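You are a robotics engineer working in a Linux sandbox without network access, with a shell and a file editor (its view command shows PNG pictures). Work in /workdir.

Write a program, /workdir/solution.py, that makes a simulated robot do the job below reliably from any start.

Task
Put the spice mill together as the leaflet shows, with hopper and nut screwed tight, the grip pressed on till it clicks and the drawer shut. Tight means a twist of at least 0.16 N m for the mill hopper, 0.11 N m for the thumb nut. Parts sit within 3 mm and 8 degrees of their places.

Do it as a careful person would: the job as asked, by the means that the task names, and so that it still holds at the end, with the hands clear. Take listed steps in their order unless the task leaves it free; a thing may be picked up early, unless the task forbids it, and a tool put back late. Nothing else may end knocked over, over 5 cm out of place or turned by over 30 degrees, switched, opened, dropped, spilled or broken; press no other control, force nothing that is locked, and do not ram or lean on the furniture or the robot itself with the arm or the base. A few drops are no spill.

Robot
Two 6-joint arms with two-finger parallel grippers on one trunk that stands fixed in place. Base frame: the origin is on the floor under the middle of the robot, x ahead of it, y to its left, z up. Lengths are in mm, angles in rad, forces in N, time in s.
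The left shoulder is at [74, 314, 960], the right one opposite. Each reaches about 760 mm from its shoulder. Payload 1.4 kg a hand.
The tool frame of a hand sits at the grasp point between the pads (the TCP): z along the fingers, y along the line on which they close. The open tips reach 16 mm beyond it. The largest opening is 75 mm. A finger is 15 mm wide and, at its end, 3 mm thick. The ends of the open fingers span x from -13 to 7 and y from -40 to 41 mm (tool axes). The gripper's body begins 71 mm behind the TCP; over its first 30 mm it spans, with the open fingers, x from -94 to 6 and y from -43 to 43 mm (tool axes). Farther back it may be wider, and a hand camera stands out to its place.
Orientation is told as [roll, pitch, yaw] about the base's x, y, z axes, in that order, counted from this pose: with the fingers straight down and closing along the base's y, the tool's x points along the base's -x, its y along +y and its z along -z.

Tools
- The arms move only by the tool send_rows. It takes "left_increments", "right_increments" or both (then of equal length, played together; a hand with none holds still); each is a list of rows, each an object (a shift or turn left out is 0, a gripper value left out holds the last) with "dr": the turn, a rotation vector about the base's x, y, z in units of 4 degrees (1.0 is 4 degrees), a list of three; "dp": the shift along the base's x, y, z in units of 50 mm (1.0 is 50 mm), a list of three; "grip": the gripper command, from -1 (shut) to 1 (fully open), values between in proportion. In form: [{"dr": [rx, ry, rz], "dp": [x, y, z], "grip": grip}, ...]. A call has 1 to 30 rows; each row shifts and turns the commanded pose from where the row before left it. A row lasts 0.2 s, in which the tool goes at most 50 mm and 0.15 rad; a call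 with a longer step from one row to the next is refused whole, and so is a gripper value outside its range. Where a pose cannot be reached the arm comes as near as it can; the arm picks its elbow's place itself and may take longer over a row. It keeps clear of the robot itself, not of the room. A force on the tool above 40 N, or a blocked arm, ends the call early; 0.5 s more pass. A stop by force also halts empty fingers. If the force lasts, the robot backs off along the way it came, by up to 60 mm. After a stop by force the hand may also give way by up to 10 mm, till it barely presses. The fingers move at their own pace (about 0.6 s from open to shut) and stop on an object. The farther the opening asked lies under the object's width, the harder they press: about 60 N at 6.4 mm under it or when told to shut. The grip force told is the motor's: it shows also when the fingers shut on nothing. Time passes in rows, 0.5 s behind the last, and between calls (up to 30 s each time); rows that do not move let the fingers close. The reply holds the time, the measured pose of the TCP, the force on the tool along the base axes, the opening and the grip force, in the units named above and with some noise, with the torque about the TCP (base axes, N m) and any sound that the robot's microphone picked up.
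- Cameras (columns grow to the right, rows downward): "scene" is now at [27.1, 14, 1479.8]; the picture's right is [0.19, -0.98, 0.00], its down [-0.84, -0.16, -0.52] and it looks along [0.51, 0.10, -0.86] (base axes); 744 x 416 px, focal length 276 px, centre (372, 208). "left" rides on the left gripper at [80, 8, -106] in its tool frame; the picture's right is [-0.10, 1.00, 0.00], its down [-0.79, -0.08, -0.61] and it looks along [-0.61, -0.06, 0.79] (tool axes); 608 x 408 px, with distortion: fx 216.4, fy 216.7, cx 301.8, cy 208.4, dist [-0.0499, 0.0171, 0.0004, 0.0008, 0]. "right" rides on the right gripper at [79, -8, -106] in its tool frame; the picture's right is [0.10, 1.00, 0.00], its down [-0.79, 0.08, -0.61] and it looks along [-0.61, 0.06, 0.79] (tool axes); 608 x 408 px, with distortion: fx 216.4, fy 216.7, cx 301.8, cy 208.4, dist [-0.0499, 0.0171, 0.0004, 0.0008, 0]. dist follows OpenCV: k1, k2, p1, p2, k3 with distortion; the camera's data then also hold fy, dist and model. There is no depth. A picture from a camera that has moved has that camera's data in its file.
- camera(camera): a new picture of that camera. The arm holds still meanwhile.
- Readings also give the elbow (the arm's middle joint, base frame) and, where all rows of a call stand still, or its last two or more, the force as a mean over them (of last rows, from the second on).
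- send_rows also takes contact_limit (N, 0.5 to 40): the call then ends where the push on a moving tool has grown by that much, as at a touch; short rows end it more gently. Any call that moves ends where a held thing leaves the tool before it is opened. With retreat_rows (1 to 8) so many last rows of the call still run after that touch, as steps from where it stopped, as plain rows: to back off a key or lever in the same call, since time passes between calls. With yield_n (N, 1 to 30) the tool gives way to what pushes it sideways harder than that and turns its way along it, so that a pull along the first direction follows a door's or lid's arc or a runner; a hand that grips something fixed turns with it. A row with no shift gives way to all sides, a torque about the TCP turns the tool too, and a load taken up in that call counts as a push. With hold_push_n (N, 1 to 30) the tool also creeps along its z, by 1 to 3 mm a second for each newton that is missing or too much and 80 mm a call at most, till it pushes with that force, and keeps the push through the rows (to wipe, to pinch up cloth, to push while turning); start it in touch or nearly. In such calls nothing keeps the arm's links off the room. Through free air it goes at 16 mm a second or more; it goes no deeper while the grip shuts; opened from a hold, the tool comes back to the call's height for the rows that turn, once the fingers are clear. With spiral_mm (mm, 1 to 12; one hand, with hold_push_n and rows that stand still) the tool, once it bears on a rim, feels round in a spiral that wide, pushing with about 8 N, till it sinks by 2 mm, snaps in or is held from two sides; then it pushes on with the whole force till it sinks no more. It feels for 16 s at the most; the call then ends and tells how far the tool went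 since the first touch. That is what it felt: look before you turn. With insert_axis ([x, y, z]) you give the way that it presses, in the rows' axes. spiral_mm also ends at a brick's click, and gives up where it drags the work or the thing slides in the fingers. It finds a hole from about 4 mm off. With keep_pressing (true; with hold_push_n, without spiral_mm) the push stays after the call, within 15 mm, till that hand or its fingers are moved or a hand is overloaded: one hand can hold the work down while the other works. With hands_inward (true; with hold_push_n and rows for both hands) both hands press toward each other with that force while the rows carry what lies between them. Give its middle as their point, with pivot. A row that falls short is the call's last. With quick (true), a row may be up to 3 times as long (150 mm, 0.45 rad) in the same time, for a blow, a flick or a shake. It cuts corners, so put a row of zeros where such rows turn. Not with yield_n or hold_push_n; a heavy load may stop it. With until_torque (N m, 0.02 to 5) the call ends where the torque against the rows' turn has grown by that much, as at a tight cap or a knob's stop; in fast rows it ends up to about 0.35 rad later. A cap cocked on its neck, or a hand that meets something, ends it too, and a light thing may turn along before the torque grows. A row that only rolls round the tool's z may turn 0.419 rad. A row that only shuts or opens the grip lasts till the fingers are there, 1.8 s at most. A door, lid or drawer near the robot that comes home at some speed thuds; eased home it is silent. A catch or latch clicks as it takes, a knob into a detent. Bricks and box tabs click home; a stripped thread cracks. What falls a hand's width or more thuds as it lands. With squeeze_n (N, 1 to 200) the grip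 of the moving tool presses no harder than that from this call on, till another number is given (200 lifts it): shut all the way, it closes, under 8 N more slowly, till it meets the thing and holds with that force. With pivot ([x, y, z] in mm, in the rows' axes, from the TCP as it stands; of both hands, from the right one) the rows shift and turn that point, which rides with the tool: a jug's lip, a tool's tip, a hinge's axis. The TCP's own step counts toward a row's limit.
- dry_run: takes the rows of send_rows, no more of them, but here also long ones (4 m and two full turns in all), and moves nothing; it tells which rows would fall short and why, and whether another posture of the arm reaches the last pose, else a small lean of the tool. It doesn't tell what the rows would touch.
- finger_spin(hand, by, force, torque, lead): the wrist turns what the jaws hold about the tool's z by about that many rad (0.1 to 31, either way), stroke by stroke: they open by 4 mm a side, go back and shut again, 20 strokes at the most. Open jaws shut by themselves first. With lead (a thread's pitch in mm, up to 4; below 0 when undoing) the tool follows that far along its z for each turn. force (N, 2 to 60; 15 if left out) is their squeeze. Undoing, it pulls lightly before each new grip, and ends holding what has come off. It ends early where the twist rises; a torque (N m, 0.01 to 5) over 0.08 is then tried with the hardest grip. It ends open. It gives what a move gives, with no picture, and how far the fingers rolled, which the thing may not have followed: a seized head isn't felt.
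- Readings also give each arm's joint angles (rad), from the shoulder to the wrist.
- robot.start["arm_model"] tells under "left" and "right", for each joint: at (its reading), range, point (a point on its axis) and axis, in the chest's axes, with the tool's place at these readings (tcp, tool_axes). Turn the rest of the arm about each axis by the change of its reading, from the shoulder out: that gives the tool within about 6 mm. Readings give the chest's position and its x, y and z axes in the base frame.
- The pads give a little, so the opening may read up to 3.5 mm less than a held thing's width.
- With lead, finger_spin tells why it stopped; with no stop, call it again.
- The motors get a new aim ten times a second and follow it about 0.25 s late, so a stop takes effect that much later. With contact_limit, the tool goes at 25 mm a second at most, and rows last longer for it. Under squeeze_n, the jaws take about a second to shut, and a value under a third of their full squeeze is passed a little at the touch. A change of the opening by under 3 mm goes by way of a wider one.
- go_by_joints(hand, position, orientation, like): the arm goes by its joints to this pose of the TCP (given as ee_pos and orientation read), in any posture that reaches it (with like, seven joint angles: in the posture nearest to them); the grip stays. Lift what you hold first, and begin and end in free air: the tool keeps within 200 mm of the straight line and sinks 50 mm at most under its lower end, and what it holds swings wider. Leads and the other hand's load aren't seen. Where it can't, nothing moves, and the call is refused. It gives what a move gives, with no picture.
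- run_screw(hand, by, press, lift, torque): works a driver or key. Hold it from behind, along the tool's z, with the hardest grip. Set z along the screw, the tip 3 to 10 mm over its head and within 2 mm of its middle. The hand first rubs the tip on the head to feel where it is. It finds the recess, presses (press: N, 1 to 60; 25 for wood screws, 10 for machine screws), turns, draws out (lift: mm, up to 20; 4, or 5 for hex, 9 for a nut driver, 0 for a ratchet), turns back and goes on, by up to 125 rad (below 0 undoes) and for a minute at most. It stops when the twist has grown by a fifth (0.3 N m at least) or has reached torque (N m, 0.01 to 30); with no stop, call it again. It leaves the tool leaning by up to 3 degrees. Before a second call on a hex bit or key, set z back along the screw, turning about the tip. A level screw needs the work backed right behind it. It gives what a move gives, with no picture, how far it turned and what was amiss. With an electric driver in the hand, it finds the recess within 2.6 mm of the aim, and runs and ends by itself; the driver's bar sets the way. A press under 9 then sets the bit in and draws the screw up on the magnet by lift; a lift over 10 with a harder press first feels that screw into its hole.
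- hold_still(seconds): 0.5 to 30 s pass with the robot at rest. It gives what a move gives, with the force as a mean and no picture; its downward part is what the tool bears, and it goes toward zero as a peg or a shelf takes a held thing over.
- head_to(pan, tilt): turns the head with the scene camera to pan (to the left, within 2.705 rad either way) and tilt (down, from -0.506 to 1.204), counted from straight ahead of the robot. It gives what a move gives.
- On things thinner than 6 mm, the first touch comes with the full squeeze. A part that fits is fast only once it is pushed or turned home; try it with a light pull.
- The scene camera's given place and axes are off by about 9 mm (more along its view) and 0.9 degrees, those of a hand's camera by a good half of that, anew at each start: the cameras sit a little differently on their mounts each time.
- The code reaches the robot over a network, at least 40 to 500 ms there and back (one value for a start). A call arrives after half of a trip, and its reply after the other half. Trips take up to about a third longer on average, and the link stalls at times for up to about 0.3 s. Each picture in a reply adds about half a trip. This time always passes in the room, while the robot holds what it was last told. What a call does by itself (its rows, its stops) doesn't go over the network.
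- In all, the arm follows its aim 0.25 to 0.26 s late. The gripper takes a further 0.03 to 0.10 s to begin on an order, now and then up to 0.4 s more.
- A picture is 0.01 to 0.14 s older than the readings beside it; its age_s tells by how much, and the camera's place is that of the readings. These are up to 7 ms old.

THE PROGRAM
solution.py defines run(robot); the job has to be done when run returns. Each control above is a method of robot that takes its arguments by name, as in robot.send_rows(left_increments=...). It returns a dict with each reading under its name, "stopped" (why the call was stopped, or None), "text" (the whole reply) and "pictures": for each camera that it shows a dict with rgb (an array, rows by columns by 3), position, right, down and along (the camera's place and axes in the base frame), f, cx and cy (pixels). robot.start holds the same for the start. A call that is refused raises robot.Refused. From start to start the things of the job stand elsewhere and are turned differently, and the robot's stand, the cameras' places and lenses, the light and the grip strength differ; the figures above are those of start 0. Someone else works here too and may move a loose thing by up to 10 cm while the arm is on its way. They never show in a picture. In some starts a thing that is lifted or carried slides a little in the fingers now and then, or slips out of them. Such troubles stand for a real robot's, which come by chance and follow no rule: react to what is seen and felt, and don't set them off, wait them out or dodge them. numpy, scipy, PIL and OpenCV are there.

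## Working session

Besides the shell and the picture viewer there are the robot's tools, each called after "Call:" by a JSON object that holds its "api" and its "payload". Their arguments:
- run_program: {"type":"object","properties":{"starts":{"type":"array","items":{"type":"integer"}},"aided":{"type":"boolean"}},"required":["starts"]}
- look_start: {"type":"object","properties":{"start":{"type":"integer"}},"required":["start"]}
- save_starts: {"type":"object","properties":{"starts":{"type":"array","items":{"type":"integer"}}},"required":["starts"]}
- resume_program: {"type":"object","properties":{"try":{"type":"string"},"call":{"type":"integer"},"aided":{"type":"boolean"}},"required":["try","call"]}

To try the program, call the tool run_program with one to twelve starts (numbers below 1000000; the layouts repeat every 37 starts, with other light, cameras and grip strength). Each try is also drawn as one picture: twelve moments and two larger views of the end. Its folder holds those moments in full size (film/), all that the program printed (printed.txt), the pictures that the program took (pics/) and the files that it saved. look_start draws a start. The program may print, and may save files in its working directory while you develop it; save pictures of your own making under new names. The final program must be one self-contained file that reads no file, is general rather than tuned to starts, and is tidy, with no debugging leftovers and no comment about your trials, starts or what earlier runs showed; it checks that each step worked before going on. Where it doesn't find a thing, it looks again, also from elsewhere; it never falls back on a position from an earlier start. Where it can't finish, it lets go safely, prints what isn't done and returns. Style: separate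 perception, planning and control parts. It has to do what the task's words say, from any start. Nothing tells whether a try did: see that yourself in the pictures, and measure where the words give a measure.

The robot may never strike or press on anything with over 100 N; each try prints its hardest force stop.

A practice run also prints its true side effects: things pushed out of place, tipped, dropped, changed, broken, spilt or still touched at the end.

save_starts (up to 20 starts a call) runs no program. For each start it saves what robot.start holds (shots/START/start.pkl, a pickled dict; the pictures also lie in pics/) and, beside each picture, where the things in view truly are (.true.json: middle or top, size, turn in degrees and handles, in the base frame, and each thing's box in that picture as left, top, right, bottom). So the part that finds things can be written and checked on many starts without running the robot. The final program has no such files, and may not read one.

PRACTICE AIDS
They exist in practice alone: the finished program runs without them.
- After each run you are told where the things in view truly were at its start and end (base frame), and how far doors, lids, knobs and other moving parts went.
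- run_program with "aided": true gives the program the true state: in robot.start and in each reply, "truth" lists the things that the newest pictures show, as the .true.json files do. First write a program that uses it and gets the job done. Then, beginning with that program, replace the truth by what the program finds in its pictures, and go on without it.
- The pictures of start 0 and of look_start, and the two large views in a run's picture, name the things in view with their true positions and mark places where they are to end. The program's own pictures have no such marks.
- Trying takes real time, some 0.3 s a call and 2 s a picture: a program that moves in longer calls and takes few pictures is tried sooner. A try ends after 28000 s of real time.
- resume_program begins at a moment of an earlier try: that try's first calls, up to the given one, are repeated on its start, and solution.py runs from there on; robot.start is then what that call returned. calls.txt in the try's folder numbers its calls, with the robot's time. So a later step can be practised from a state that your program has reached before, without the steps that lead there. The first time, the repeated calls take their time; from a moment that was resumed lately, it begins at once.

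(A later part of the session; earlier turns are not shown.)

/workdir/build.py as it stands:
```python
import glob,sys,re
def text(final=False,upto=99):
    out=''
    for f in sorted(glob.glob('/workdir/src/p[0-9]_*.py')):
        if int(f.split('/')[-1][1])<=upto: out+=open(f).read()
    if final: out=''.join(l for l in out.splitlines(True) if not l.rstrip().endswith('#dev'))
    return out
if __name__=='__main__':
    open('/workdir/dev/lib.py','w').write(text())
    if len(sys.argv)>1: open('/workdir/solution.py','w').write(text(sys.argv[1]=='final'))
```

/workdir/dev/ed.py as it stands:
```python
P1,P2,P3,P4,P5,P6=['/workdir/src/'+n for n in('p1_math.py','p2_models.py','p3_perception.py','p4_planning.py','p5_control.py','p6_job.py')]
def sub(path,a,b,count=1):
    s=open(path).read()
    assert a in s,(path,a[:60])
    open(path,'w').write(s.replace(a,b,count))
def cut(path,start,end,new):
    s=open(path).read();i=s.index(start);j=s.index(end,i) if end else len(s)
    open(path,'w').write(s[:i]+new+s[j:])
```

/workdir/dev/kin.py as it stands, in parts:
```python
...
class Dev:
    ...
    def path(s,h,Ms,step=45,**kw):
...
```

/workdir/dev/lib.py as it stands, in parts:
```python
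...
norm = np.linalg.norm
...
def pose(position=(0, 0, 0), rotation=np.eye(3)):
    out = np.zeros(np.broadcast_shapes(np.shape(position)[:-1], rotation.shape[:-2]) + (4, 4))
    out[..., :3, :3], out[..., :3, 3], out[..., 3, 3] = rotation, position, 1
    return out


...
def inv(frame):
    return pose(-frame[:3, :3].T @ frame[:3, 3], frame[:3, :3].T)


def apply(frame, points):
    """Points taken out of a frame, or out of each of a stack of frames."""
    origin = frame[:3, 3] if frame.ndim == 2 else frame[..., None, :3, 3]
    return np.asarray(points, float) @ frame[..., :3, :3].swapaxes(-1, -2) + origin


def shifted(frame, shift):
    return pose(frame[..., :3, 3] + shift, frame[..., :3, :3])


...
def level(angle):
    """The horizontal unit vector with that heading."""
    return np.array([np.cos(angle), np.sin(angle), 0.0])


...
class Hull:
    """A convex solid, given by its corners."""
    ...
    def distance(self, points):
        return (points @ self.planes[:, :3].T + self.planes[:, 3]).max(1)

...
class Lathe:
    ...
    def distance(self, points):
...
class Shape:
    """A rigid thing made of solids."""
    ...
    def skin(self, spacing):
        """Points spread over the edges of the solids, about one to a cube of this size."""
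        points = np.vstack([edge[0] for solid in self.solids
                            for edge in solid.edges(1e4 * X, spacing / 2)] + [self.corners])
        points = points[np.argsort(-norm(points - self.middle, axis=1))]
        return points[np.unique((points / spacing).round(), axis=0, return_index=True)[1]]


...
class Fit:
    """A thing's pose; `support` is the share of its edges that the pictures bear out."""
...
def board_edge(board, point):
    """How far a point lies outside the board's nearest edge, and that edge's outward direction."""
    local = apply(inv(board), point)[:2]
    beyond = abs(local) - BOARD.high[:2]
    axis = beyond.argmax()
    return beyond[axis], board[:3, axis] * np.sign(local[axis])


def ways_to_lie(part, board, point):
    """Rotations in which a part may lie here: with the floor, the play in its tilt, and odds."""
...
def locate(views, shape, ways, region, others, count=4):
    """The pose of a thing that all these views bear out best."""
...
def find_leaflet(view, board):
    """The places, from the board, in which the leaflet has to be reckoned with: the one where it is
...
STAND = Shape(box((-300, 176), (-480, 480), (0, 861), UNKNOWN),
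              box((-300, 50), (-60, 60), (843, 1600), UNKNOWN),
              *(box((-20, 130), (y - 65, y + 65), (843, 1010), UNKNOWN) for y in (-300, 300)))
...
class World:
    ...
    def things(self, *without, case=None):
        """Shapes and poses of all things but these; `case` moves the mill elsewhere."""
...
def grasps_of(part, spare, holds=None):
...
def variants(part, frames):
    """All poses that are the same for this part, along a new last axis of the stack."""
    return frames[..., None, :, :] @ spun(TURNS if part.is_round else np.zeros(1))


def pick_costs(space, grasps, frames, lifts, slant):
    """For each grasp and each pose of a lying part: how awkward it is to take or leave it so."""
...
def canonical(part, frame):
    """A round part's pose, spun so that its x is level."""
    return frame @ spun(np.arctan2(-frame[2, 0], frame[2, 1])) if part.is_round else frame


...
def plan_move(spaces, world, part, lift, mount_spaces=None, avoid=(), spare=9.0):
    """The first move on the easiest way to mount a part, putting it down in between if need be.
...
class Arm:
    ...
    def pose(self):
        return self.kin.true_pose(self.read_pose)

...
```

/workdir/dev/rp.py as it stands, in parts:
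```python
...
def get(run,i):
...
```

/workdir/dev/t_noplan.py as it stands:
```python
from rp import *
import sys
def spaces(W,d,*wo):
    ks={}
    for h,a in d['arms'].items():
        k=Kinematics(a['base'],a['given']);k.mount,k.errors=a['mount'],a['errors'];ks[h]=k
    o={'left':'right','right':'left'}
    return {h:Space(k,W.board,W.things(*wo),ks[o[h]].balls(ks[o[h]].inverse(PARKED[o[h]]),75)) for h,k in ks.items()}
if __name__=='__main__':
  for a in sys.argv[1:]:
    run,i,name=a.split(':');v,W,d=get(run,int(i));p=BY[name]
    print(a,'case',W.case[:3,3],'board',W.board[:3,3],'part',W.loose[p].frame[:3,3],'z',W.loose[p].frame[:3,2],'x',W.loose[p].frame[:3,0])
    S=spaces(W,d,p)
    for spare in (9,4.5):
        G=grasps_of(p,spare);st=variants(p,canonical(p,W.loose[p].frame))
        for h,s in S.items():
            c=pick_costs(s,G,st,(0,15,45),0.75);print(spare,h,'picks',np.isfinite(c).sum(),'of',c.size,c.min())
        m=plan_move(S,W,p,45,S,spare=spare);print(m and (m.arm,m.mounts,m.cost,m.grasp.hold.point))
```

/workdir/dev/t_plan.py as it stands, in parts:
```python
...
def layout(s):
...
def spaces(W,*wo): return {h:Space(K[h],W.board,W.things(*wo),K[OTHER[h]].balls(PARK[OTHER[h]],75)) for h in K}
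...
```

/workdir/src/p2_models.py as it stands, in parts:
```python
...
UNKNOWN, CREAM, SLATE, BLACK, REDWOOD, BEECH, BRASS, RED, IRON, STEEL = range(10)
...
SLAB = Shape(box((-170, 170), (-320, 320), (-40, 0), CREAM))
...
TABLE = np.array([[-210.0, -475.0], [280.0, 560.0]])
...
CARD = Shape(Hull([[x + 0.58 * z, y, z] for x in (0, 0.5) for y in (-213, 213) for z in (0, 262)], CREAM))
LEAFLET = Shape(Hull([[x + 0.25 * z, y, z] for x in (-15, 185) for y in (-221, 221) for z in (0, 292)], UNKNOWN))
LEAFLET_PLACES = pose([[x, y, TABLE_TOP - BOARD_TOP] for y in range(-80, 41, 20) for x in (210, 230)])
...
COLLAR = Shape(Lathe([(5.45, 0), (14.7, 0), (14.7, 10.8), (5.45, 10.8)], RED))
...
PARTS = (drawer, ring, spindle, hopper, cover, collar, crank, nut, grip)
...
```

View /workdir/v/a.png

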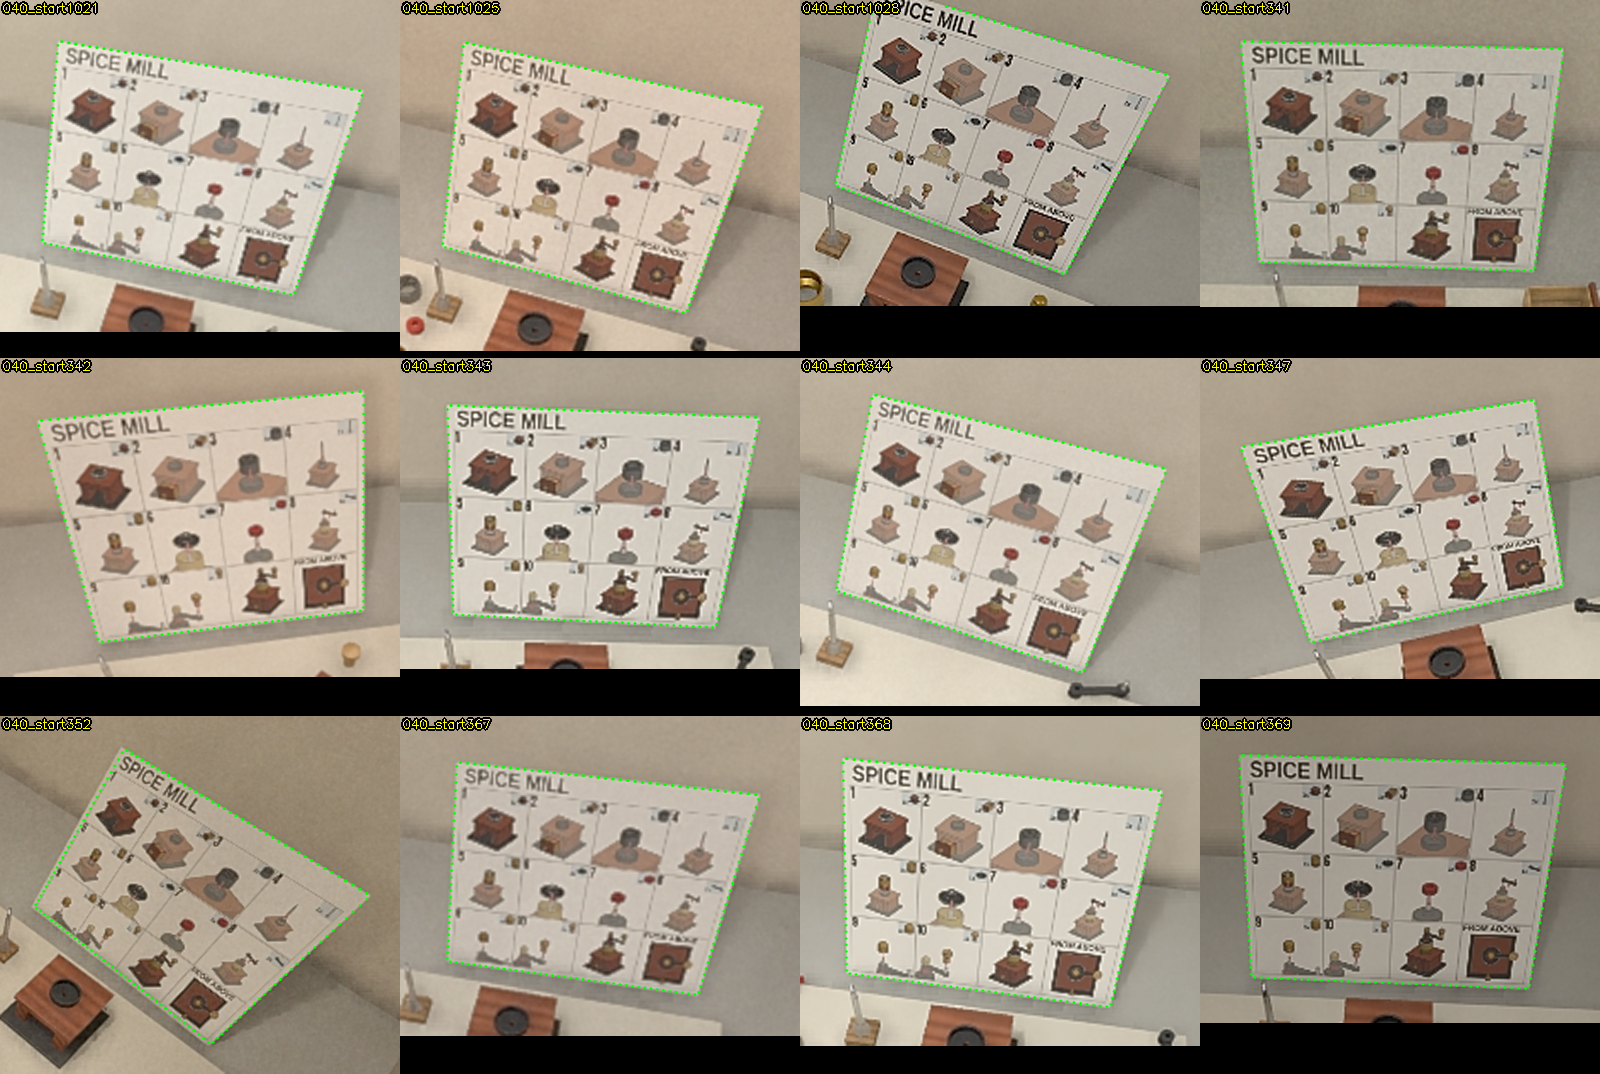

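```bash
cd /workdir/dev; cat t_plan.py; cat par.sh; nproc; cat t_fallen.py; grep -l "close .* 0.00\|GONE" ../runs/0{36,37,38,40}_*/log.txt | wc -l
```

```text
from data import *
import json,sys
from m_fing import mount
def layout(s):
    T={}
    for c in ['scene','left','right']:
        for t in json.load(open(f'/workdir/shots/{s}/pics/000_{c}.true.json'))['things']: T[t['name']]=t
    W=World();sp=T['burr spindle']['centre'];W.board=pose([sp[0]-90,sp[1]-160,752]);c=T['spice mill case']
    W.case=pose(np.r_[c['centre'][:2],752],about(2,np.radians(c['yaw'])))@pose([0,5,0])
    for n,p in NAMES.items():
        t=T[n];R=about(2,np.radians(t['yaw']));c=np.array(t['centre']);a=np.radians(t['tilt'])
        if t['tilt']>70: R=R@about(0,a)
        elif a: R=rot(a*np.cross(Z,board_edge(W.board,c)[1]))@R
        F=pose(c-R@p.shape.middle,R)
        if not a: F[2,3]=t['foot_top_z'][0]
        W.loose[p]=Fit(F)
    return W
K={h:Kinematics(np.array([60.,300*s,960]),mount(h)) for h,s in(('left',1),('right',-1))}
PARK={h:K[h].inverse(tool([220,500*s,1010])) for h,s in(('left',1),('right',-1))}
OTHER={'left':'right','right':'left'}
def spaces(W,*wo): return {h:Space(K[h],W.board,W.things(*wo),K[OTHER[h]].balls(PARK[OTHER[h]],75)) for h in K}
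def desc(m):
    T=m.start@m.grasp.frame
    return '%s%s(p%.0f>%.0f c%.1f)'%(m.arm[0].upper(),'' if m.mounts else '*',np.degrees(np.arctan2(-T[2,0],-T[2,2])),np.degrees(m.grasp.pitch),m.cost)
def routes(W,p,m):
    S=spaces(W)[m.arm];k=K[m.arm];a=k.inverse(shifted(m.start,HOVER*Z)@m.grasp.frame)
    r=S.route(PARK[m.arm],a,m.grasp.gap);S=spaces(W,p)[m.arm]
    b=k.inverse(shifted(m.end,(p.entry+30 if m.mounts and p is not drawer else HOVER)*Z)@m.grasp.frame)
    r2=S.route(a,b,m.grasp.hold.width,apply(inv(m.grasp.frame),p.shape.skin(15)))
    return ''.join('X' if x is None else str(len(x)) for x in(r,r2))
if __name__=='__main__':
  L=range(37) if len(sys.argv)<3 else map(int,sys.argv[2:])
  for s in list(L)[int(sys.argv[1])::2]:
    W=layout(s);o='%2d'%s;t=time.time()
    for p in PARTS[1:]:
        if W.in_lane(p.shape,W.loose[p].frame):
            m=plan_move(spaces(W,p),W,p,HOVER) or plan_move(spaces(W,p),W,p,HOVER,spare=4.5);o+=' aside:'+p.name[:3]+(desc(m) if m else '!!!')
            if m: W.loose[p]=Fit(m.end)
    for p in PARTS:
        o+=' '+p.name[:3]+':';S=spaces(W,p);G=S
        if p is crank: W.crank_turn=plan_crank_turn(S,W);o+='<%.0f>'%np.degrees(W.crank_turn)
        if p is nut:
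            room,h,F,sp=plan_steadying(S,W.case@W.mounted[crank]);o+='[%s %.0f]'%(h,room);G={h:sp} if h else S
        for k in range(4):
            m=plan_move(S,W,p,HOVER,G)
            if not m: m=plan_move(S,W,p,HOVER,G,spare=4.5);o+='n'
            if not m: o+='!!!';break
            o+=desc(m)+routes(W,p,m)
            if m.mounts: break
            F=m.end
            if abs(angle_between(F[:3,2],Z)-SIDE-0.2)<0.01: F=canonical(p,F);F=F@pose(rotation=about(0,-0.2*np.sign(F[2,1])))
            W.loose[p]=Fit(F)
        del W.loose[p];W.mounted[p]=W.seat(p)
        if p is drawer:
            S=spaces(W,p);way=drawer_way(W.case,1)@m.grasp.frame;fr=np.isfinite(S[m.arm].costs(way,75));out=88-(24,36,50)[int(fr[7])+int(fr[7:].all())];o+=' out%d'%out
            for k in range(3):
                h,g,out=plan_shutting(S,W.case,out)
                if h is None: o+=' shut!!!';break
                o+=' %s(g%.0f s%.0f p%.0f)>%.0f'%(h[0],g.gap,np.degrees(heading(-g.frame[:3,0])),np.degrees(g.pitch),out)
                if not out: break
            o+=' push'
            if os.environ.get('DR'): break
    print(o if '!' in o or 'X' in o or '<0>' not in o or len(sys.argv)>2 else o[:o.index('push')],'%.0fs'%(time.time()-t),flush=True)
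cd /workdir; python3 build.py; cd dev; export OMP_NUM_THREADS=1 OPENBLAS_NUM_THREADS=1
f=$1; shift
python3 $f 0 "$@" > o1.txt 2>&1 &
python3 $f 1 "$@" > o2.txt 2>&1
wait; cat o1.txt o2.txt
2
"""t_fallen.py shard part : can a fallen part be brought to the mill?"""
from t_plan import *
import sys
BY={p.name:p for p in PARTS};shard=int(sys.argv[1]);N=int(os.environ.get('N',8))
def scene(p,roll,rng):
    W=layout(int(rng.integers(37)));home=apply(W.loose[p].frame,p.shape.middle)
    for o in PARTS[:PARTS.index(p)]: del W.loose[o];W.mounted[o]=o.seat
    del W.loose[p]
    while True:
        c=home+(W.case[:3,3]-home)*rng.uniform(0,1)**2+rng.normal(0,35,3);c[2]=752
        b,_=board_edge(W.board,c)
        R=about(2,rng.uniform(-3.14,3.14))@about(0,roll)
        F=pose(c-(R@p.shape.middle)*[1,1,0],R);F[2,3]+=(752 if b<0 else 740)-apply(F,p.shape.corners)[:,2].min()
        pts=apply(F,p.shape.skin(8))
        if b>0 and SLAB.distance(apply(inv(W.board),pts),5).min()<0: continue
        if all(s.distance(apply(inv(f),pts),5).min()>2 for s,f in W.things()+[(STAND,np.eye(4))]): break
    W.loose[p]=Fit(F);return W
for name in sys.argv[2:]:
  p=BY[name]
  for roll in p.rolls:
    rng=np.random.default_rng(shard+10);res=[];t=time.time()
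    for k in range(N):
        W=scene(p,roll,rng);S=spaces(W,p);o=''
        if p is crank: W.crank_turn=plan_crank_turn(S,W)
        at=(apply(W.loose[p].frame,p.shape.middle)-W.case[:3,3])[:2].round().astype(int)
        for k in range(5):
            m=plan_move(S,W,p,HOVER,S) or plan_move(S,W,p,HOVER,S,spare=4.5)
            if not m: o+='!%s'%at;break
            o+=m.arm[0] if not m.mounts else m.arm[0].upper()
            if m.mounts: break
            F=m.end
            if p.is_round and abs(angle_between(F[:3,2],Z)-SIDE-0.2)<0.01: F=canonical(p,F);F=F@pose(rotation=about(0,-0.2*np.sign(F[2,1])))
            W.loose[p]=Fit(F)
        res.append(o)
    print('%-9s roll %5.2f %s  %.0fs'%(name,roll,' '.join(res),time.time()-t),flush=True)
9
```

```bash
cd /workdir/dev; cat > t_moved.py <<'E'
"""t_moved.py shard N : can a part that was moved by up to 10 cm be brought to the mill?"""
from t_plan import *
import sys,lib
shard=int(sys.argv[1]);N=int(sys.argv[2]);rng=np.random.default_rng(shard+int(os.environ.get('SEED',0)))
LEAN=float(os.environ.get('LEAN',0))
if LEAN: lib.LEAFLET=Shape(Hull([[x + LEAN * z, y, z] for x in (-12, 185) for y in (-221, 221) for z in (0, 292)], UNKNOWN))
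CARDBODY=Shape(Hull([[x,y,z] for y in(-213,213) for x,z in((0,0),(152,262),(200,0))],CREAM))
def scene():
  while True:
    s=int(rng.integers(37));W=layout(s);p=PARTS[rng.integers(9)]
    if p is spindle: continue
    W.leaflets=[pose([rng.uniform(208,229),rng.choice([0,0,0,-20,20,-60]),-12])]
    for o in PARTS[:PARTS.index(p)]: del W.loose[o];W.mounted[o]=o.seat
    F=W.loose.pop(p).frame
    if F[2,2]<0.99: continue
    F=shifted(F,rng.uniform(60,100)*level(rng.uniform(0,6.3)));c=apply(F,p.shape.middle)
    b,_=board_edge(W.board,c);F[2,3]=752 if b<0 else 740
    pts=apply(F,p.shape.skin(8));L=apply(inv(W.board),c)
    if b>0 and SLAB.distance(apply(inv(W.board),pts),5).min()<0: continue
    if L[0]<-195 or L[1]<-460: continue
    th=[t for t in W.things() if t[0] is not lib.LEAFLET]+[(STAND,np.eye(4)),(CARDBODY,W.board@W.leaflets[0])]
    if all(sh.distance(apply(inv(f),pts),25).min()>GAP for sh,f in th): break
  W.loose[p]=Fit(F);return s,W,p,L
GAP=float(os.environ.get('GAP',10));bad=0;t=time.time();hard=0
for n in range(N):
    s,W,p,L=scene();S=spaces(W,p)
    easy=False
    for spare in (9,4.5):
        G=grasps_of(p,spare);st=variants(p,canonical(p,W.loose[p].frame))
        if any(np.isfinite(pick_costs(sp,G,st,(0,15,45),0.75)).any() for sp in S.values()): easy=True;break
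    if easy: continue
    near=[o for o,f in W.loose.items() if o not in(p,spindle) and norm(apply(f.frame,o.shape.middle)-apply(W.loose[p].frame,p.shape.middle))<130]
    S=spaces(W,p,*near)
    if near and any(np.isfinite(pick_costs(sp,G,st,(0,15,45),0.75)).any() for sp in S.values()): hard+=1;continue
    bad+=1;print('layout',s,p.name,'board',L[:2].round(),'base',apply(W.board,L)[:2].round(),'case',apply(inv(W.case),apply(W.board,L))[:2].round(),flush=True)
print('bad',bad,'needs clearing',hard,'of',N,'%.0fs'%(time.time()-t))
E
bash par.sh t_moved.py 400
```

```text
layout 33 collar board [-185.   47.] base [204. -28.] case [ -47. -235.]
layout 27 thumb nut board [ 192. -155.] base [616. -53.] case [155. 142.]
bad 2 needs clearing 0 of 400 53s
bad 0 needs clearing 0 of 400 55s
```

```bash
cd /workdir/dev; SEED=10 GAP=5 bash par.sh t_moved.py 1200; SEED=10 GAP=5 LEAN=0.45 bash par.sh t_moved.py 1200
```

```text
layout 21 ring burr board [251. 261.] base [711. 398.] case [-261.  201.]
layout 13 thumb nut board [ 76. -89.] base [500. -58.] case [89. 26.]
layout 0 grip board [ 240. -255.] base [ 664. -153.] case [255. 190.]
layout 11 crank board [ 245. -261.] base [ 703. -127.] case [  13. -325.]
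layout 27 thumb nut board [ 227. -234.] base [ 651. -132.] case [234. 177.]
layout 21 ring burr board [235. 266.] base [695. 403.] case [-266.  185.]
layout 29 thumb nut board [ 193. -116.] base [582.  21.] case [116. 143.]
bad 7 needs clearing 0 of 1200 152s
layout 25 drawer board [ 152. -183.] base [ 682. -187.] case [183. 102.]
layout 28 thumb nut board [ 194. -177.] base [618.  -4.] case [177. 144.]
layout 28 thumb nut board [ 198. -218.] base [622. -45.] case [218. 148.]
layout 29 thumb nut board [ 193. -206.] base [582. -69.] case [206. 143.]
layout 24 grip board [ 191. -199.] base [ 651. -133.] case [199. 141.]
layout 30 grip board [ 231. -219.] base [ 691. -153.] case [219. 181.]
bad 6 needs clearing 0 of 1200 152s
layout 21 ring burr board [251. 261.] base [711. 398.] case [-261.  201.]
layout 13 thumb nut board [ 76. -89.] base [500. -58.] case [89. 26.]
layout 0 grip board [ 240. -255.] base [ 664. -153.] case [255. 190.]
layout 11 crank board [ 245. -261.] base [ 703. -127.] case [  13. -325.]
bad 4 needs clearing 0 of 1200 145s
layout 25 drawer board [ 152. -183.] base [ 682. -187.] case [183. 102.]
layout 28 thumb nut board [ 194. -177.] base [618.  -4.] case [177. 144.]
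bad 2 needs clearing 0 of 1200 142s
```

```bash
cd /workdir/dev; python3 - <<'E'
from ed import *
sub(P2,'[[x + 0.25 * z, y, z] for x in (-15, 185)','[[x + 0.45 * z, y, z] for x in (-13, 185)')
E
sed -i 's/    for n,p in NAMES.items():/    W.leaflets=[pose([212,0,-12])]\n    for n,p in NAMES.items():/' t_plan.py; bash par.sh t_plan.py | cut -c1-330; python3 t_noplan.py 040_start368:44:collar; python3 - <<'E'
from t_noplan import *
v,W,d=get('040_start368',44);W.leaflets=find_leaflet(v,W.board);print(W.leaflets)
S=spaces(W,d,collar)
for sp in (9,4.5):
    m=plan_move(S,W,collar,45,S,spare=sp);print(m and (m.arm,m.mounts,m.cost,m.grasp.pitch))
for idx in ((41,42),(46,47),(51,52)):
    vs=[get('040_start368',i)[0] for i in idx]
    f=locate(vs,COLLAR,lambda p:ways_to_lie(collar,W.board,p),(W.board,*TABLE),W.things(collar));print(f.score,f.frame[:3,2:].T)
E
```

```text
 0 dra:R*(p30>30 c3.5)11L(p30>30 c0.3)22 out38 l(g34 s90 p45)>0  14s
 2 aside:covR*(p30>30 c3.2) aside:thuL*(p30>30 c3.1) dra:R(p40>30 c0.7)12 out38 r(g34 s90 p45)>0  15s
 4 dra:R*(p30>30 c3.6)11L(p30>30 c0.3)22 out38 l(g34 s90 p45)>0  13s
 6 dra:R(p30>30 c0.2)12 out38 l(g34 s90 p45)>0  13s
 8 aside:rinR*(p30>30 c3.2) dra:R(p30>30 c4.0)13 out64 r(g34 s90 p45)>0  15s
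10 dra:R(p30>30 c0.3)12 out38 r(g34 s90 p45)>0  12s
12 dra:L*(p30>30 c3.5)21R(p30>30 c0.4)12 out38 l(g34 s90 p45)>0  16s
14 dra:L(p15>15 c1.6)22 out52 r(g34 s90 p45)>0  9s
16 aside:craR*(p30>30 c3.1) dra:L(p30>30 c1.3)22 out38 l(g34 s90 p45)>0  12s
18 dra:R(p30>30 c0.3)12 out38 l(g34 s90 p45)>0  14s
20 aside:griL*(p30>30 c3.1) dra:R(p8>15 c3.4)12 out52 r(g34 s90 p45)>0  12s
22 dra:L(p15>15 c1.6)22 out52 r(g34 s-107 p-15)>0  12s
24 aside:thuL*(p30>30 c3.1) dra:L(p15>15 c1.6)22 out52 l(g34 s90 p45)>0  13s
26 aside:griR*(p30>30 c3.1) dra:L(p-0>0 c4.8)12 out64 r(g34 s-107 p-15)>0  11s
28 dra:R(p30>30 c1.6)12 out52 l(g34 s90 p45)>0  10s
30 aside:covR*(p30>30 c3.5) dra:R(p30>30 c0.2)12 out38 l(g34 s90 p45)>0  14s
32 aside:colL*(p30>30 c3.2) aside:thuL*(p30>30 c3.1) dra:R(p30>30 c1.3)12 out38 l(g34 s90 p45)>0  12s
34 aside:covR*(p30>30 c3.6) dra:L(p15>15 c1.6)22 out52 r(g34 s-107 p-15)>0  18s
36 aside:covR*(p30>30 c3.1) dra:L(p30>30 c0.1)22 out38 r(g34 s90 p45)>0  14s
 1 aside:thuL*(p30>30 c3.2) dra:L(p15>15 c1.5)12 out52 l(g34 s90 p45)>0  12s
 3 dra:L(p15>15 c2.8)22 out52 r(g0 s-150 p0)>0  13s
 5 dra:R(p30>30 c1.6)12 out38 l(g34 s90 p45)>0  13s
 7 aside:craR*(p30>30 c3.1) dra:R*(p36>30 c4.1)12L(p30>30 c0.3)22 out38 l(g34 s90 p45)>0  23s
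 9 aside:griR*(p30>30 c3.1) dra:R(p15>15 c0.7)11 out38 r(g34 s-90 p0)>0  8s
11 dra:nR*(p24>15 c13.0)11nR(p30>30 c8.2)11 out52 r(g0 s30 p30)>0  15s
13 dra:R(p15>15 c1.6)12 out52 l(g34 s90 p45)>0  9s
15 dra:R(p30>30 c1.6)12 out38 l(g34 s90 p45)>0  14s
17 aside:colL*(p30>30 c3.5) aside:griL*(p30>30 c3.4) dra:L(p15>15 c1.6)22 out52 r(g0 s150 p30)>0  15s
19 aside:griL*(p-0>0 c4.1) dra:R*(p-0>0 c5.7)12L(p15>15 c1.6)22 out52 r(g34 s-90 p0)>0  11s
21 aside:thuR*(p30>30 c3.1) dra:R(p30>30 c1.7)12 out38 l(g34 s90 p45)>0  8s
23 dra:R(p30>30 c1.5)12 out52 l(g34 s90 p45)>0  10s
25 aside:colR*(p30>30 c3.2) dra:R*(p45>45 c5.7)13L(p30>30 c0.2)12 out38 r(g34 s90 p45)>0 push rin:L(p45>45 c0.9)12 spi:L(p45>45 c0.5)22 hop:L(p39>60 c3.3)12 cov:R(p45>45 c0.7)22 col:L(p45>45 c0.5)12 cra:<-150>R*(p23>-15 c12.6)12L(p45>45 c3.8)22 thu:[right 6]R(p45>45 c4.0)12 gri:R(p45>45 c1.5)12 24s
27 aside:griR*(p30>30 c3.2) dra:R(p6>15 c3.2)12 out52 l(g34 s90 p45)>0  14s
29 dra:L(p-0>0 c4.9)12 out64 r(g34 s-107 p-15)>0  9s
31 dra:R*(p30>30 c8.2)11L(p30>30 c0.1)22 out38 l(g34 s90 p45)>0  11s
33 aside:colL*(p30>30 c3.1) aside:griL*(p30>30 c3.1) dra:R(p8>0 c5.2)12 out64 l(g34 s-73 p-15)>0  15s
35 aside:covR*(p30>30 c3.1) dra:L(p15>15 c1.6)22 out52 r(g34 s-107 p-15)>0  12s
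040_start368:44:collar case [447.96  61.53 752.  ] board [396.43  61.47 752.  ] part [661.78 334.36 738.27] z [-0. -0.  1.] x [ 1. -0.  0.]
9 left picks 0 of 576 inf
9 right picks 0 of 576 inf
None
4.5 left picks 0 of 576 inf
4.5 right picks 0 of 576 inf
None
[array([[  1.  ,  -0.  ,   0.  , 214.21],
       [  0.  ,   1.  ,   0.  ,   6.47],
       [ -0.  ,  -0.  ,   1.  , -12.  ],
       [  0.  ,   0.  ,   0.  ,   1.  ]])]
('left', True, np.float64(0.8478881694202307), np.float64(0.7853981633974483))
('left', True, np.float64(0.8566494467022591), np.float64(0.7853981633974483))
0.8199697051804531 [[  0.    -0.     1.  ]
 [658.83 333.27 739.46]]
0.8504614591229064 [[  0.    -0.     1.  ]
 [659.01 333.58 739.34]]
0.8594252729191222 [[  0.    -0.     1.  ]
 [658.8  333.63 739.32]]
```

```bash
cd /workdir/dev; cat > t_survey.py <<'E'
from rp import *
import sys,spy
runs=[os.path.basename(r) for r in sorted(glob.glob('../runs/040_*')+glob.glob('../runs/038_*')+glob.glob('../runs/037_*'))][int(sys.argv[1])::2]
t=time.time();worst=[]
for run in runs:
    for i in range(15,25):
        v,W,d=get(run,i)
        if d['cam']=='scene': break
    views=[get(run,k)[0] for k in range(i-4,i+1)]
    W.leaflets=find_leaflet(v,W.board);T=d['truth']
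    for p in (drawer, hopper, cover, crank, collar, nut, grip, ring):
        f=locate(views,p.shape,lambda pt:ways_to_lie(p,W.board,pt),(W.board,*TABLE),W.things(p))
        if f.score>p.clear: W.loose[p]=f
        e=norm(apply(f.frame,p.shape.middle)-T[spy.NM[p.name]]['centre']) if f.frame is not None else 999
        if e>14 or f.score<p.clear+0.03: print(run,p.name,'%.2f'%f.score,'err %.0f'%e,flush=True)
print('done %.0fs'%(time.time()-t))
E
bash par.sh t_survey.py; rm -f log.txt
```

```text
Still running in the background as job /tmp/bash_jobs.1000/3886e800846d (pid 17199).
```

```bash
cat /tmp/bash_jobs.1000/3886e800846d/stdout; cd /workdir; python3 build.py dev; python3 dev/names.py | grep -v "unused local"; awk 'length>120 && !/#dev/ {print FILENAME": "FNR}' src/*.py
```

```text
037_start308 thumb nut 0.58 err 6
037_start311 hopper 0.78 err 16
037_start311 collar 0.84 err 14
037_start313 ring burr 0.77 err 15
040_start352 cover 0.73 err 15
done 805s
037_start317 cover 0.79 err 14
037_start319 crank 0.49 err 17
038_start326 grip 0.81 err 14
038_start326 ring burr 0.80 err 14
done 766s
stored, never read set()
lines 2812 longest 120
```

Call:
{"api": "run_program", "payload": {"starts": [373,378,381,387,389,392,395,396,399,401,403,405], "aided": true}}

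```text
start 373: the program ran to its end; ended at 941 s after 425 calls; force stops 0; side effects: none; picture: runs/041_start373/film.png
truly, at the start (base frame, mm): spice mill case middle [399.0, 102.0, 796.0], turned -90.0 degrees; spice drawer middle [300.0, -2.0, 774.0], turned -133.0 degrees; ring burr middle [249.0, 407.0, 764.0], turned 163.0 degrees; burr spindle middle [444.0, 262.0, 814.0], turned -90.0 degrees; hopper cover middle [421.0, 350.0, 762.0], turned 121.0 degrees; thrust collar middle [245.0, 223.0, 757.0], turned 159.0 degrees; mill crank middle [429.0, -68.0, 766.0], turned 27.0 degrees; mill hopper middle [294.0, 352.0, 777.0], turned 48.0 degrees; thumb nut middle [390.0, -218.0, 762.0], turned -57.0 degrees; crank grip middle [243.0, -30.0, 771.0], turned 26.0 degrees; pastry board middle [354.0, 102.0, 753.0], turned -90.0 degrees; mill leaflet middle [658.0, 102.0, 873.0], turned -90.0 degrees
truly, at the end (base frame, mm): spice mill case middle [399.0, 102.0, 796.0], turned -90.0 degrees; spice drawer middle [381.0, 101.0, 786.0], turned -90.0 degrees; hopper cover middle [404.0, 101.0, 885.0], turned 82.0 degrees; thrust collar middle [404.0, 100.0, 901.0], turned 115.0 degrees; mill crank middle [404.0, 65.0, 921.0], turned -89.0 degrees; mill hopper middle [404.0, 102.0, 854.0], turned -42.0 degrees; thumb nut middle [404.0, 99.0, 933.0], turned -116.0 degrees; crank grip middle [405.0, 29.0, 936.0], turned 25.0 degrees
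Trying again: the thumb nut slipped out of the fingers.
The spice mill is put together.

start 378: the program ran to its end; ended at 1070 s after 544 calls; force stops 0; side effects: none; picture: runs/041_start378/film.png
truly, at the start (base frame, mm): spice mill case middle [505.0, -4.0, 796.0], turned -90.0 degrees; spice drawer middle [576.0, -238.0, 774.0], turned 2.0 degrees; ring burr middle [337.0, 34.0, 764.0], turned 152.0 degrees; burr spindle middle [550.0, 156.0, 814.0], turned -90.0 degrees; hopper cover middle [534.0, 252.0, 762.0], turned 145.0 degrees; thrust collar middle [452.0, 135.0, 757.0], turned 90.0 degrees; mill crank middle [455.0, -361.0, 754.0], turned 44.0 degrees; mill hopper middle [451.0, 296.0, 777.0], turned -70.0 degrees; thumb nut middle [406.0, -109.0, 762.0], turned 122.0 degrees; crank grip middle [363.0, -136.0, 771.0], turned -124.0 degrees; pastry board middle [460.0, -4.0, 753.0], turned -90.0 degrees
truly, at the end (base frame, mm): spice mill case middle [505.0, -4.0, 796.0], turned -90.0 degrees; spice drawer middle [487.0, -4.0, 786.0], turned -90.0 degrees; hopper cover middle [511.0, -4.0, 885.0], turned 122.0 degrees; thrust collar middle [510.0, -5.0, 901.0], turned 75.0 degrees; mill crank middle [510.0, -40.0, 922.0], turned -90.0 degrees; mill hopper middle [510.0, -4.0, 854.0], turned -105.0 degrees; thumb nut middle [510.0, -5.0, 932.0], turned 26.0 degrees; crank grip middle [510.0, -75.0, 937.0], turned -96.0 degrees
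Trying again: something is in the right hand's way.
Trying again: something is in the right hand's way.
Trying again: the crank slipped out of the fingers.
The spice mill is put together.

start 381: the program ran to its end; ended at 987 s after 475 calls; force stops 0; side effects: none; picture: runs/041_start381/film.png
truly, at the start (base frame, mm): spice mill case middle [417.0, 16.0, 796.0], turned 61.0 degrees; spice drawer middle [540.0, -194.0, 773.0], turned 148.0 degrees; ring burr middle [530.0, 363.0, 764.0], turned -113.0 degrees; burr spindle middle [548.0, 294.0, 814.0], turned -90.0 degrees; hopper cover middle [428.0, 240.0, 762.0], turned 163.0 degrees; thrust collar middle [360.0, 127.0, 757.0], turned 149.0 degrees; mill crank middle [625.0, -98.0, 766.0], turned -67.0 degrees; mill hopper middle [403.0, 449.0, 777.0], turned 138.0 degrees; thumb nut middle [401.0, -149.0, 762.0], turned 22.0 degrees; crank grip middle [318.0, -120.0, 771.0], turned 150.0 degrees; pastry board middle [458.0, 134.0, 753.0], turned -90.0 degrees
truly, at the end (base frame, mm): spice mill case middle [417.0, 17.0, 796.0], turned 61.0 degrees; spice drawer middle [432.0, 7.0, 786.0], turned 61.0 degrees; burr spindle middle [413.0, 19.0, 877.0], turned -128.0 degrees; hopper cover middle [413.0, 19.0, 885.0], turned 126.0 degrees; thrust collar middle [413.0, 20.0, 901.0], turned 141.0 degrees; mill crank middle [430.0, 50.0, 921.0], turned 60.0 degrees; mill hopper middle [413.0, 19.0, 854.0], turned 76.0 degrees; thumb nut middle [413.0, 21.0, 933.0], turned -56.0 degrees; crank grip middle [448.0, 82.0, 937.0], turned 108.0 degrees
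Trying again: the fingers shut to 0.0 mm on the collar.
The spice mill is put together.

start 387: the program ran to its end; ended at 1254 s after 575 calls; force stops 2, the hardest at 40 N; side effects: none; picture: runs/041_start387/film.png
truly, at the start (base frame, mm): spice mill case middle [438.0, 207.0, 796.0], turned -90.0 degrees; spice drawer middle [316.0, 59.0, 774.0], turned -173.0 degrees; ring burr middle [522.0, 475.0, 764.0], turned 151.0 degrees; burr spindle middle [483.0, 367.0, 814.0], turned -90.0 degrees; hopper cover middle [276.0, 446.0, 762.0], turned -92.0 degrees; thrust collar middle [261.0, 139.0, 757.0], turned 38.0 degrees; mill crank middle [527.0, 26.0, 766.0], turned 125.0 degrees; mill hopper middle [390.0, 520.0, 777.0], turned -135.0 degrees; thumb nut middle [458.0, -149.0, 750.0], turned 5.0 degrees; crank grip middle [292.0, 256.0, 771.0], turned -63.0 degrees; pastry board middle [393.0, 207.0, 753.0], turned -90.0 degrees
truly, at the end (base frame, mm): spice mill case middle [439.0, 207.0, 796.0], turned -90.0 degrees; spice drawer middle [421.0, 207.0, 786.0], turned -90.0 degrees; hopper cover middle [444.0, 206.0, 885.0], turned -165.0 degrees; thrust collar middle [444.0, 206.0, 901.0], turned 104.0 degrees; mill crank middle [445.0, 170.0, 921.0], turned -89.0 degrees; mill hopper middle [444.0, 207.0, 854.0], turned 171.0 degrees; thumb nut middle [444.0, 204.0, 933.0], turned 100.0 degrees; crank grip middle [446.0, 134.0, 936.0], turned -81.0 degrees; pastry board middle [393.0, 207.0, 753.0], turned -90.0 degrees
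Trying again: the left arm stopped: stopped in row 3 (left hand): the force on the tool passed its limit at 40 N (the readings are from after the stop); the commanded pose is now the measured one.
Trying again: the hopper slipped out of the fingers.
Trying again: the left arm stopped: stopped in row 3 (left hand): the force on the tool passed its limit at 40 N (the readings are from after the stop); the commanded pose is now the measured one.
Trying again: the thumb nut slipped out of the fingers.
The spice mill is put together.

start 389: the program ran to its end; ended at 937 s after 426 calls; force stops 0; side effects: none; picture: runs/041_start389/film.png
truly, at the start (base frame, mm): spice mill case middle [399.0, 173.0, 796.0], turned -90.0 degrees; spice drawer middle [248.0, 32.0, 774.0], turned 48.0 degrees; ring burr middle [275.0, 486.0, 764.0], turned 117.0 degrees; burr spindle middle [444.0, 333.0, 814.0], turned -90.0 degrees; hopper cover middle [375.0, 513.0, 757.0], turned -63.0 degrees; thrust collar middle [238.0, 258.0, 757.0], turned -122.0 degrees; mill crank middle [396.0, -17.0, 766.0], turned 123.0 degrees; mill hopper middle [278.0, 319.0, 777.0], turned 77.0 degrees; thumb nut middle [298.0, -103.0, 762.0], turned 31.0 degrees; crank grip middle [221.0, 193.0, 771.0], turned 54.0 degrees; pastry board middle [354.0, 173.0, 753.0], turned -90.0 degrees
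truly, at the end (base frame, mm): spice mill case middle [399.0, 172.0, 796.0], turned -90.0 degrees; spice drawer middle [382.0, 173.0, 786.0], turned -90.0 degrees; hopper cover middle [404.0, 172.0, 885.0], turned -161.0 degrees; thrust collar middle [404.0, 171.0, 901.0], turned -159.0 degrees; mill crank middle [404.0, 136.0, 921.0], turned -91.0 degrees; mill hopper middle [404.0, 172.0, 854.0], turned -6.0 degrees; thumb nut middle [404.0, 170.0, 933.0], turned -46.0 degrees; crank grip middle [403.0, 100.0, 936.0], turned -94.0 degrees; pastry board middle [354.0, 173.0, 753.0], turned -90.0 degrees
The spice mill is put together.

start 392: the program ran to its end; ended at 977 s after 487 calls; force stops 0; side effects: none; picture: runs/041_start392/film.png
truly, at the start (base frame, mm): spice mill case middle [434.0, 66.0, 796.0], turned -90.0 degrees; spice drawer middle [327.0, -43.0, 774.0], turned -124.0 degrees; ring burr middle [506.0, 384.0, 764.0], turned -38.0 degrees; burr spindle middle [479.0, 226.0, 814.0], turned -90.0 degrees; hopper cover middle [369.0, 216.0, 762.0], turned -90.0 degrees; thrust collar middle [272.0, 206.0, 757.0], turned -46.0 degrees; mill crank middle [504.0, -148.0, 766.0], turned 71.0 degrees; mill hopper middle [385.0, 398.0, 774.0], turned -24.0 degrees; thumb nut middle [397.0, -240.0, 762.0], turned -72.0 degrees; crank grip middle [412.0, -143.0, 771.0], turned 115.0 degrees; pastry board middle [389.0, 66.0, 753.0], turned -90.0 degrees
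truly, at the end (base frame, mm): spice mill case middle [434.0, 67.0, 796.0], turned -90.0 degrees; spice drawer middle [417.0, 66.0, 786.0], turned -90.0 degrees; burr spindle middle [439.0, 65.0, 877.0], turned -99.0 degrees; hopper cover middle [439.0, 66.0, 885.0], turned -96.0 degrees; thrust collar middle [439.0, 65.0, 901.0], turned -66.0 degrees; mill crank middle [439.0, 30.0, 921.0], turned -90.0 degrees; mill hopper middle [439.0, 67.0, 854.0], turned -145.0 degrees; thumb nut middle [439.0, 64.0, 933.0], turned -153.0 degrees; crank grip middle [439.0, -6.0, 937.0], turned 160.0 degrees
The spice mill is put together.

start 395: the program ran to its end; ended at 1110 s after 569 calls; force stops 0; side effects: none; picture: runs/041_start395/film.png
truly, at the start (base frame, mm): spice mill case middle [575.0, -4.0, 796.0], turned -90.0 degrees; spice drawer middle [694.0, -252.0, 774.0], turned 52.0 degrees; ring burr middle [535.0, 247.0, 764.0], turned 78.0 degrees; burr spindle middle [620.0, 156.0, 814.0], turned -90.0 degrees; hopper cover middle [425.0, 175.0, 762.0], turned -72.0 degrees; thrust collar middle [379.0, -25.0, 757.0], turned 63.0 degrees; mill crank middle [433.0, -340.0, 757.0], turned 180.0 degrees; mill hopper middle [576.0, 328.0, 774.0], turned -139.0 degrees; thumb nut middle [385.0, -234.0, 762.0], turned 65.0 degrees; crank grip middle [530.0, -303.0, 771.0], turned -170.0 degrees
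truly, at the end (base frame, mm): spice mill case middle [576.0, -4.0, 796.0], turned -90.0 degrees; spice drawer middle [558.0, -3.0, 786.0], turned -91.0 degrees; hopper cover middle [580.0, -4.0, 885.0], turned -82.0 degrees; thrust collar middle [580.0, -4.0, 901.0], turned 72.0 degrees; mill crank middle [577.0, -39.0, 922.0], turned -96.0 degrees; mill hopper middle [581.0, -4.0, 854.0], turned 120.0 degrees; thumb nut middle [580.0, -5.0, 932.0], turned 129.0 degrees; crank grip middle [573.0, -75.0, 937.0], turned 29.0 degrees
The spice mill is put together.

start 396: the program ran to its end; ended at 872 s after 436 calls; force stops 0; side effects: none; picture: runs/041_start396/film.png
truly, at the start (base frame, mm): spice mill case middle [437.0, 137.0, 796.0], turned -89.0 degrees; spice drawer middle [294.0, -37.0, 774.0], turned -121.0 degrees; ring burr middle [489.0, 364.0, 764.0], turned -44.0 degrees; burr spindle middle [479.0, 298.0, 814.0], turned -89.0 degrees; hopper cover middle [401.0, 476.0, 757.0], turned -139.0 degrees; thrust collar middle [433.0, 327.0, 757.0], turned -37.0 degrees; mill crank middle [520.0, -114.0, 766.0], turned -141.0 degrees; mill hopper middle [341.0, 320.0, 777.0], turned 26.0 degrees; thumb nut middle [279.0, -209.0, 750.0], turned -25.0 degrees; crank grip middle [252.0, 180.0, 771.0], turned -172.0 degrees; pastry board middle [392.0, 137.0, 753.0], turned -89.0 degrees
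truly, at the end (base frame, mm): spice mill case middle [437.0, 137.0, 796.0], turned -89.0 degrees; spice drawer middle [419.0, 137.0, 786.0], turned -89.0 degrees; hopper cover middle [442.0, 137.0, 885.0], turned 106.0 degrees; thrust collar middle [442.0, 136.0, 901.0], turned -45.0 degrees; mill crank middle [443.0, 101.0, 921.0], turned -88.0 degrees; mill hopper middle [442.0, 137.0, 854.0], turned -24.0 degrees; thumb nut middle [442.0, 135.0, 933.0], turned -80.0 degrees; crank grip middle [445.0, 65.0, 936.0], turned 179.0 degrees
Trying again: the grip slipped out of the fingers.
Trying again: the cover slipped out of the fingers.
The spice mill is put together.

start 399: the program ran to its end; ended at 806 s after 408 calls; force stops 0; side effects: none; picture: runs/041_start399/film.png
truly, at the start (base frame, mm): spice mill case middle [434.0, 137.0, 796.0], turned -90.0 degrees; spice drawer middle [304.0, -13.0, 774.0], turned -90.0 degrees; ring burr middle [395.0, 452.0, 764.0], turned 89.0 degrees; burr spindle middle [479.0, 297.0, 814.0], turned -90.0 degrees; hopper cover middle [267.0, 363.0, 762.0], turned 40.0 degrees; thrust collar middle [272.0, 260.0, 757.0], turned 148.0 degrees; mill crank middle [495.0, -146.0, 766.0], turned 156.0 degrees; mill hopper middle [363.0, 286.0, 777.0], turned 141.0 degrees; thumb nut middle [516.0, -42.0, 762.0], turned -153.0 degrees; crank grip middle [470.0, -62.0, 771.0], turned -124.0 degrees; pastry board middle [389.0, 137.0, 753.0], turned -90.0 degrees; mill leaflet middle [695.0, 144.0, 873.0], turned -91.0 degrees
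truly, at the end (base frame, mm): spice mill case middle [434.0, 137.0, 796.0], turned -90.0 degrees; spice drawer middle [417.0, 137.0, 786.0], turned -90.0 degrees; hopper cover middle [439.0, 136.0, 885.0], turned -60.0 degrees; thrust collar middle [439.0, 136.0, 901.0], turned -168.0 degrees; mill crank middle [439.0, 101.0, 922.0], turned -91.0 degrees; mill hopper middle [439.0, 137.0, 854.0], turned 116.0 degrees; thumb nut middle [439.0, 135.0, 933.0], turned 44.0 degrees; crank grip middle [438.0, 65.0, 937.0], turned -79.0 degrees
The spice mill is put together.

start 401: the program ran to its end; ended at 1076 s after 474 calls; force stops 0; side effects: none; picture: runs/041_start401/film.png
truly, at the start (base frame, mm): spice mill case middle [505.0, 137.0, 796.0], turned -90.0 degrees; spice drawer middle [558.0, -65.0, 774.0], turned -165.0 degrees; ring burr middle [552.0, 487.0, 752.0], turned 16.0 degrees; burr spindle middle [550.0, 297.0, 814.0], turned -90.0 degrees; hopper cover middle [394.0, 292.0, 762.0], turned -18.0 degrees; thrust collar middle [383.0, 471.0, 754.0], turned -178.0 degrees; mill crank middle [350.0, -195.0, 763.0], turned 144.0 degrees; mill hopper middle [472.0, 414.0, 777.0], turned -134.0 degrees; thumb nut middle [422.0, -211.0, 751.0], turned -33.0 degrees; crank grip middle [522.0, -165.0, 771.0], turned -24.0 degrees; pastry board middle [460.0, 137.0, 753.0], turned -90.0 degrees
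truly, at the end (base frame, mm): spice mill case middle [505.0, 137.0, 796.0], turned -90.0 degrees; spice drawer middle [488.0, 137.0, 786.0], turned -90.0 degrees; burr spindle middle [511.0, 136.0, 877.0], turned 173.0 degrees; hopper cover middle [511.0, 137.0, 885.0], turned -22.0 degrees; thrust collar middle [511.0, 136.0, 901.0], turned 152.0 degrees; mill crank middle [511.0, 101.0, 921.0], turned -89.0 degrees; mill hopper middle [510.0, 137.0, 854.0], turned -166.0 degrees; thumb nut middle [510.0, 135.0, 933.0], turned -44.0 degrees; crank grip middle [512.0, 65.0, 937.0], turned -6.0 degrees
The spice mill is put together.

start 403: the program ran to its end; ended at 1021 s after 499 calls; force stops 0; side effects: none; picture: runs/041_start403/film.png
truly, at the start (base frame, mm): spice mill case middle [434.0, -75.0, 796.0], turned -90.0 degrees; spice drawer middle [299.0, -404.0, 772.0], turned -58.0 degrees; ring burr middle [537.0, 228.0, 764.0], turned -179.0 degrees; burr spindle middle [479.0, 85.0, 814.0], turned -90.0 degrees; hopper cover middle [301.0, 231.0, 762.0], turned 132.0 degrees; thrust collar middle [289.0, -29.0, 757.0], turned 156.0 degrees; mill crank middle [462.0, -410.0, 757.0], turned -180.0 degrees; mill hopper middle [398.0, 145.0, 777.0], turned -91.0 degrees; thumb nut middle [474.0, -225.0, 762.0], turned -103.0 degrees; crank grip middle [269.0, -120.0, 771.0], turned -159.0 degrees; pastry board middle [389.0, -75.0, 753.0], turned -90.0 degrees
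truly, at the end (base frame, mm): spice mill case middle [434.0, -75.0, 796.0], turned -90.0 degrees; spice drawer middle [416.0, -75.0, 786.0], turned -89.0 degrees; hopper cover middle [439.0, -76.0, 885.0], turned 101.0 degrees; thrust collar middle [439.0, -76.0, 901.0], turned 137.0 degrees; mill crank middle [439.0, -111.0, 922.0], turned -90.0 degrees; mill hopper middle [439.0, -75.0, 854.0], turned -111.0 degrees; thumb nut middle [439.0, -77.0, 933.0], turned 171.0 degrees; crank grip middle [439.0, -147.0, 937.0], turned -160.0 degrees
The spice mill is put together.

start 405: the program ran to its end; ended at 859 s after 421 calls; force stops 0; side effects: none; picture: runs/041_start405/film.png
truly, at the start (base frame, mm): spice mill case middle [435.0, 61.0, 796.0], turned -90.0 degrees; spice drawer middle [320.0, -86.0, 774.0], turned -160.0 degrees; ring burr middle [477.0, 397.0, 758.0], turned 53.0 degrees; burr spindle middle [481.0, 221.0, 814.0], turned -90.0 degrees; hopper cover middle [299.0, 138.0, 762.0], turned 57.0 degrees; thrust collar middle [568.0, 352.0, 754.0], turned 25.0 degrees; mill crank middle [509.0, -231.0, 766.0], turned -170.0 degrees; mill hopper middle [421.0, 332.0, 777.0], turned -90.0 degrees; thumb nut middle [289.0, -238.0, 762.0], turned 52.0 degrees; crank grip middle [389.0, -269.0, 759.0], turned -93.0 degrees; pastry board middle [390.0, 62.0, 753.0], turned -90.0 degrees; mill leaflet middle [693.0, 66.0, 873.0], turned -90.0 degrees
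truly, at the end (base frame, mm): spice mill case middle [435.0, 62.0, 796.0], turned -90.0 degrees; spice drawer middle [418.0, 61.0, 786.0], turned -90.0 degrees; hopper cover middle [440.0, 61.0, 885.0], turned 37.0 degrees; thrust collar middle [440.0, 60.0, 901.0], turned 2.0 degrees; mill crank middle [440.0, 25.0, 921.0], turned -90.0 degrees; mill hopper middle [440.0, 61.0, 854.0], turned -122.0 degrees; thumb nut middle [440.0, 59.0, 933.0], turned -45.0 degrees; crank grip middle [440.0, -11.0, 936.0], turned -12.0 degrees
Trying again: the fingers met something on their way down.
The spice mill is put together.
```

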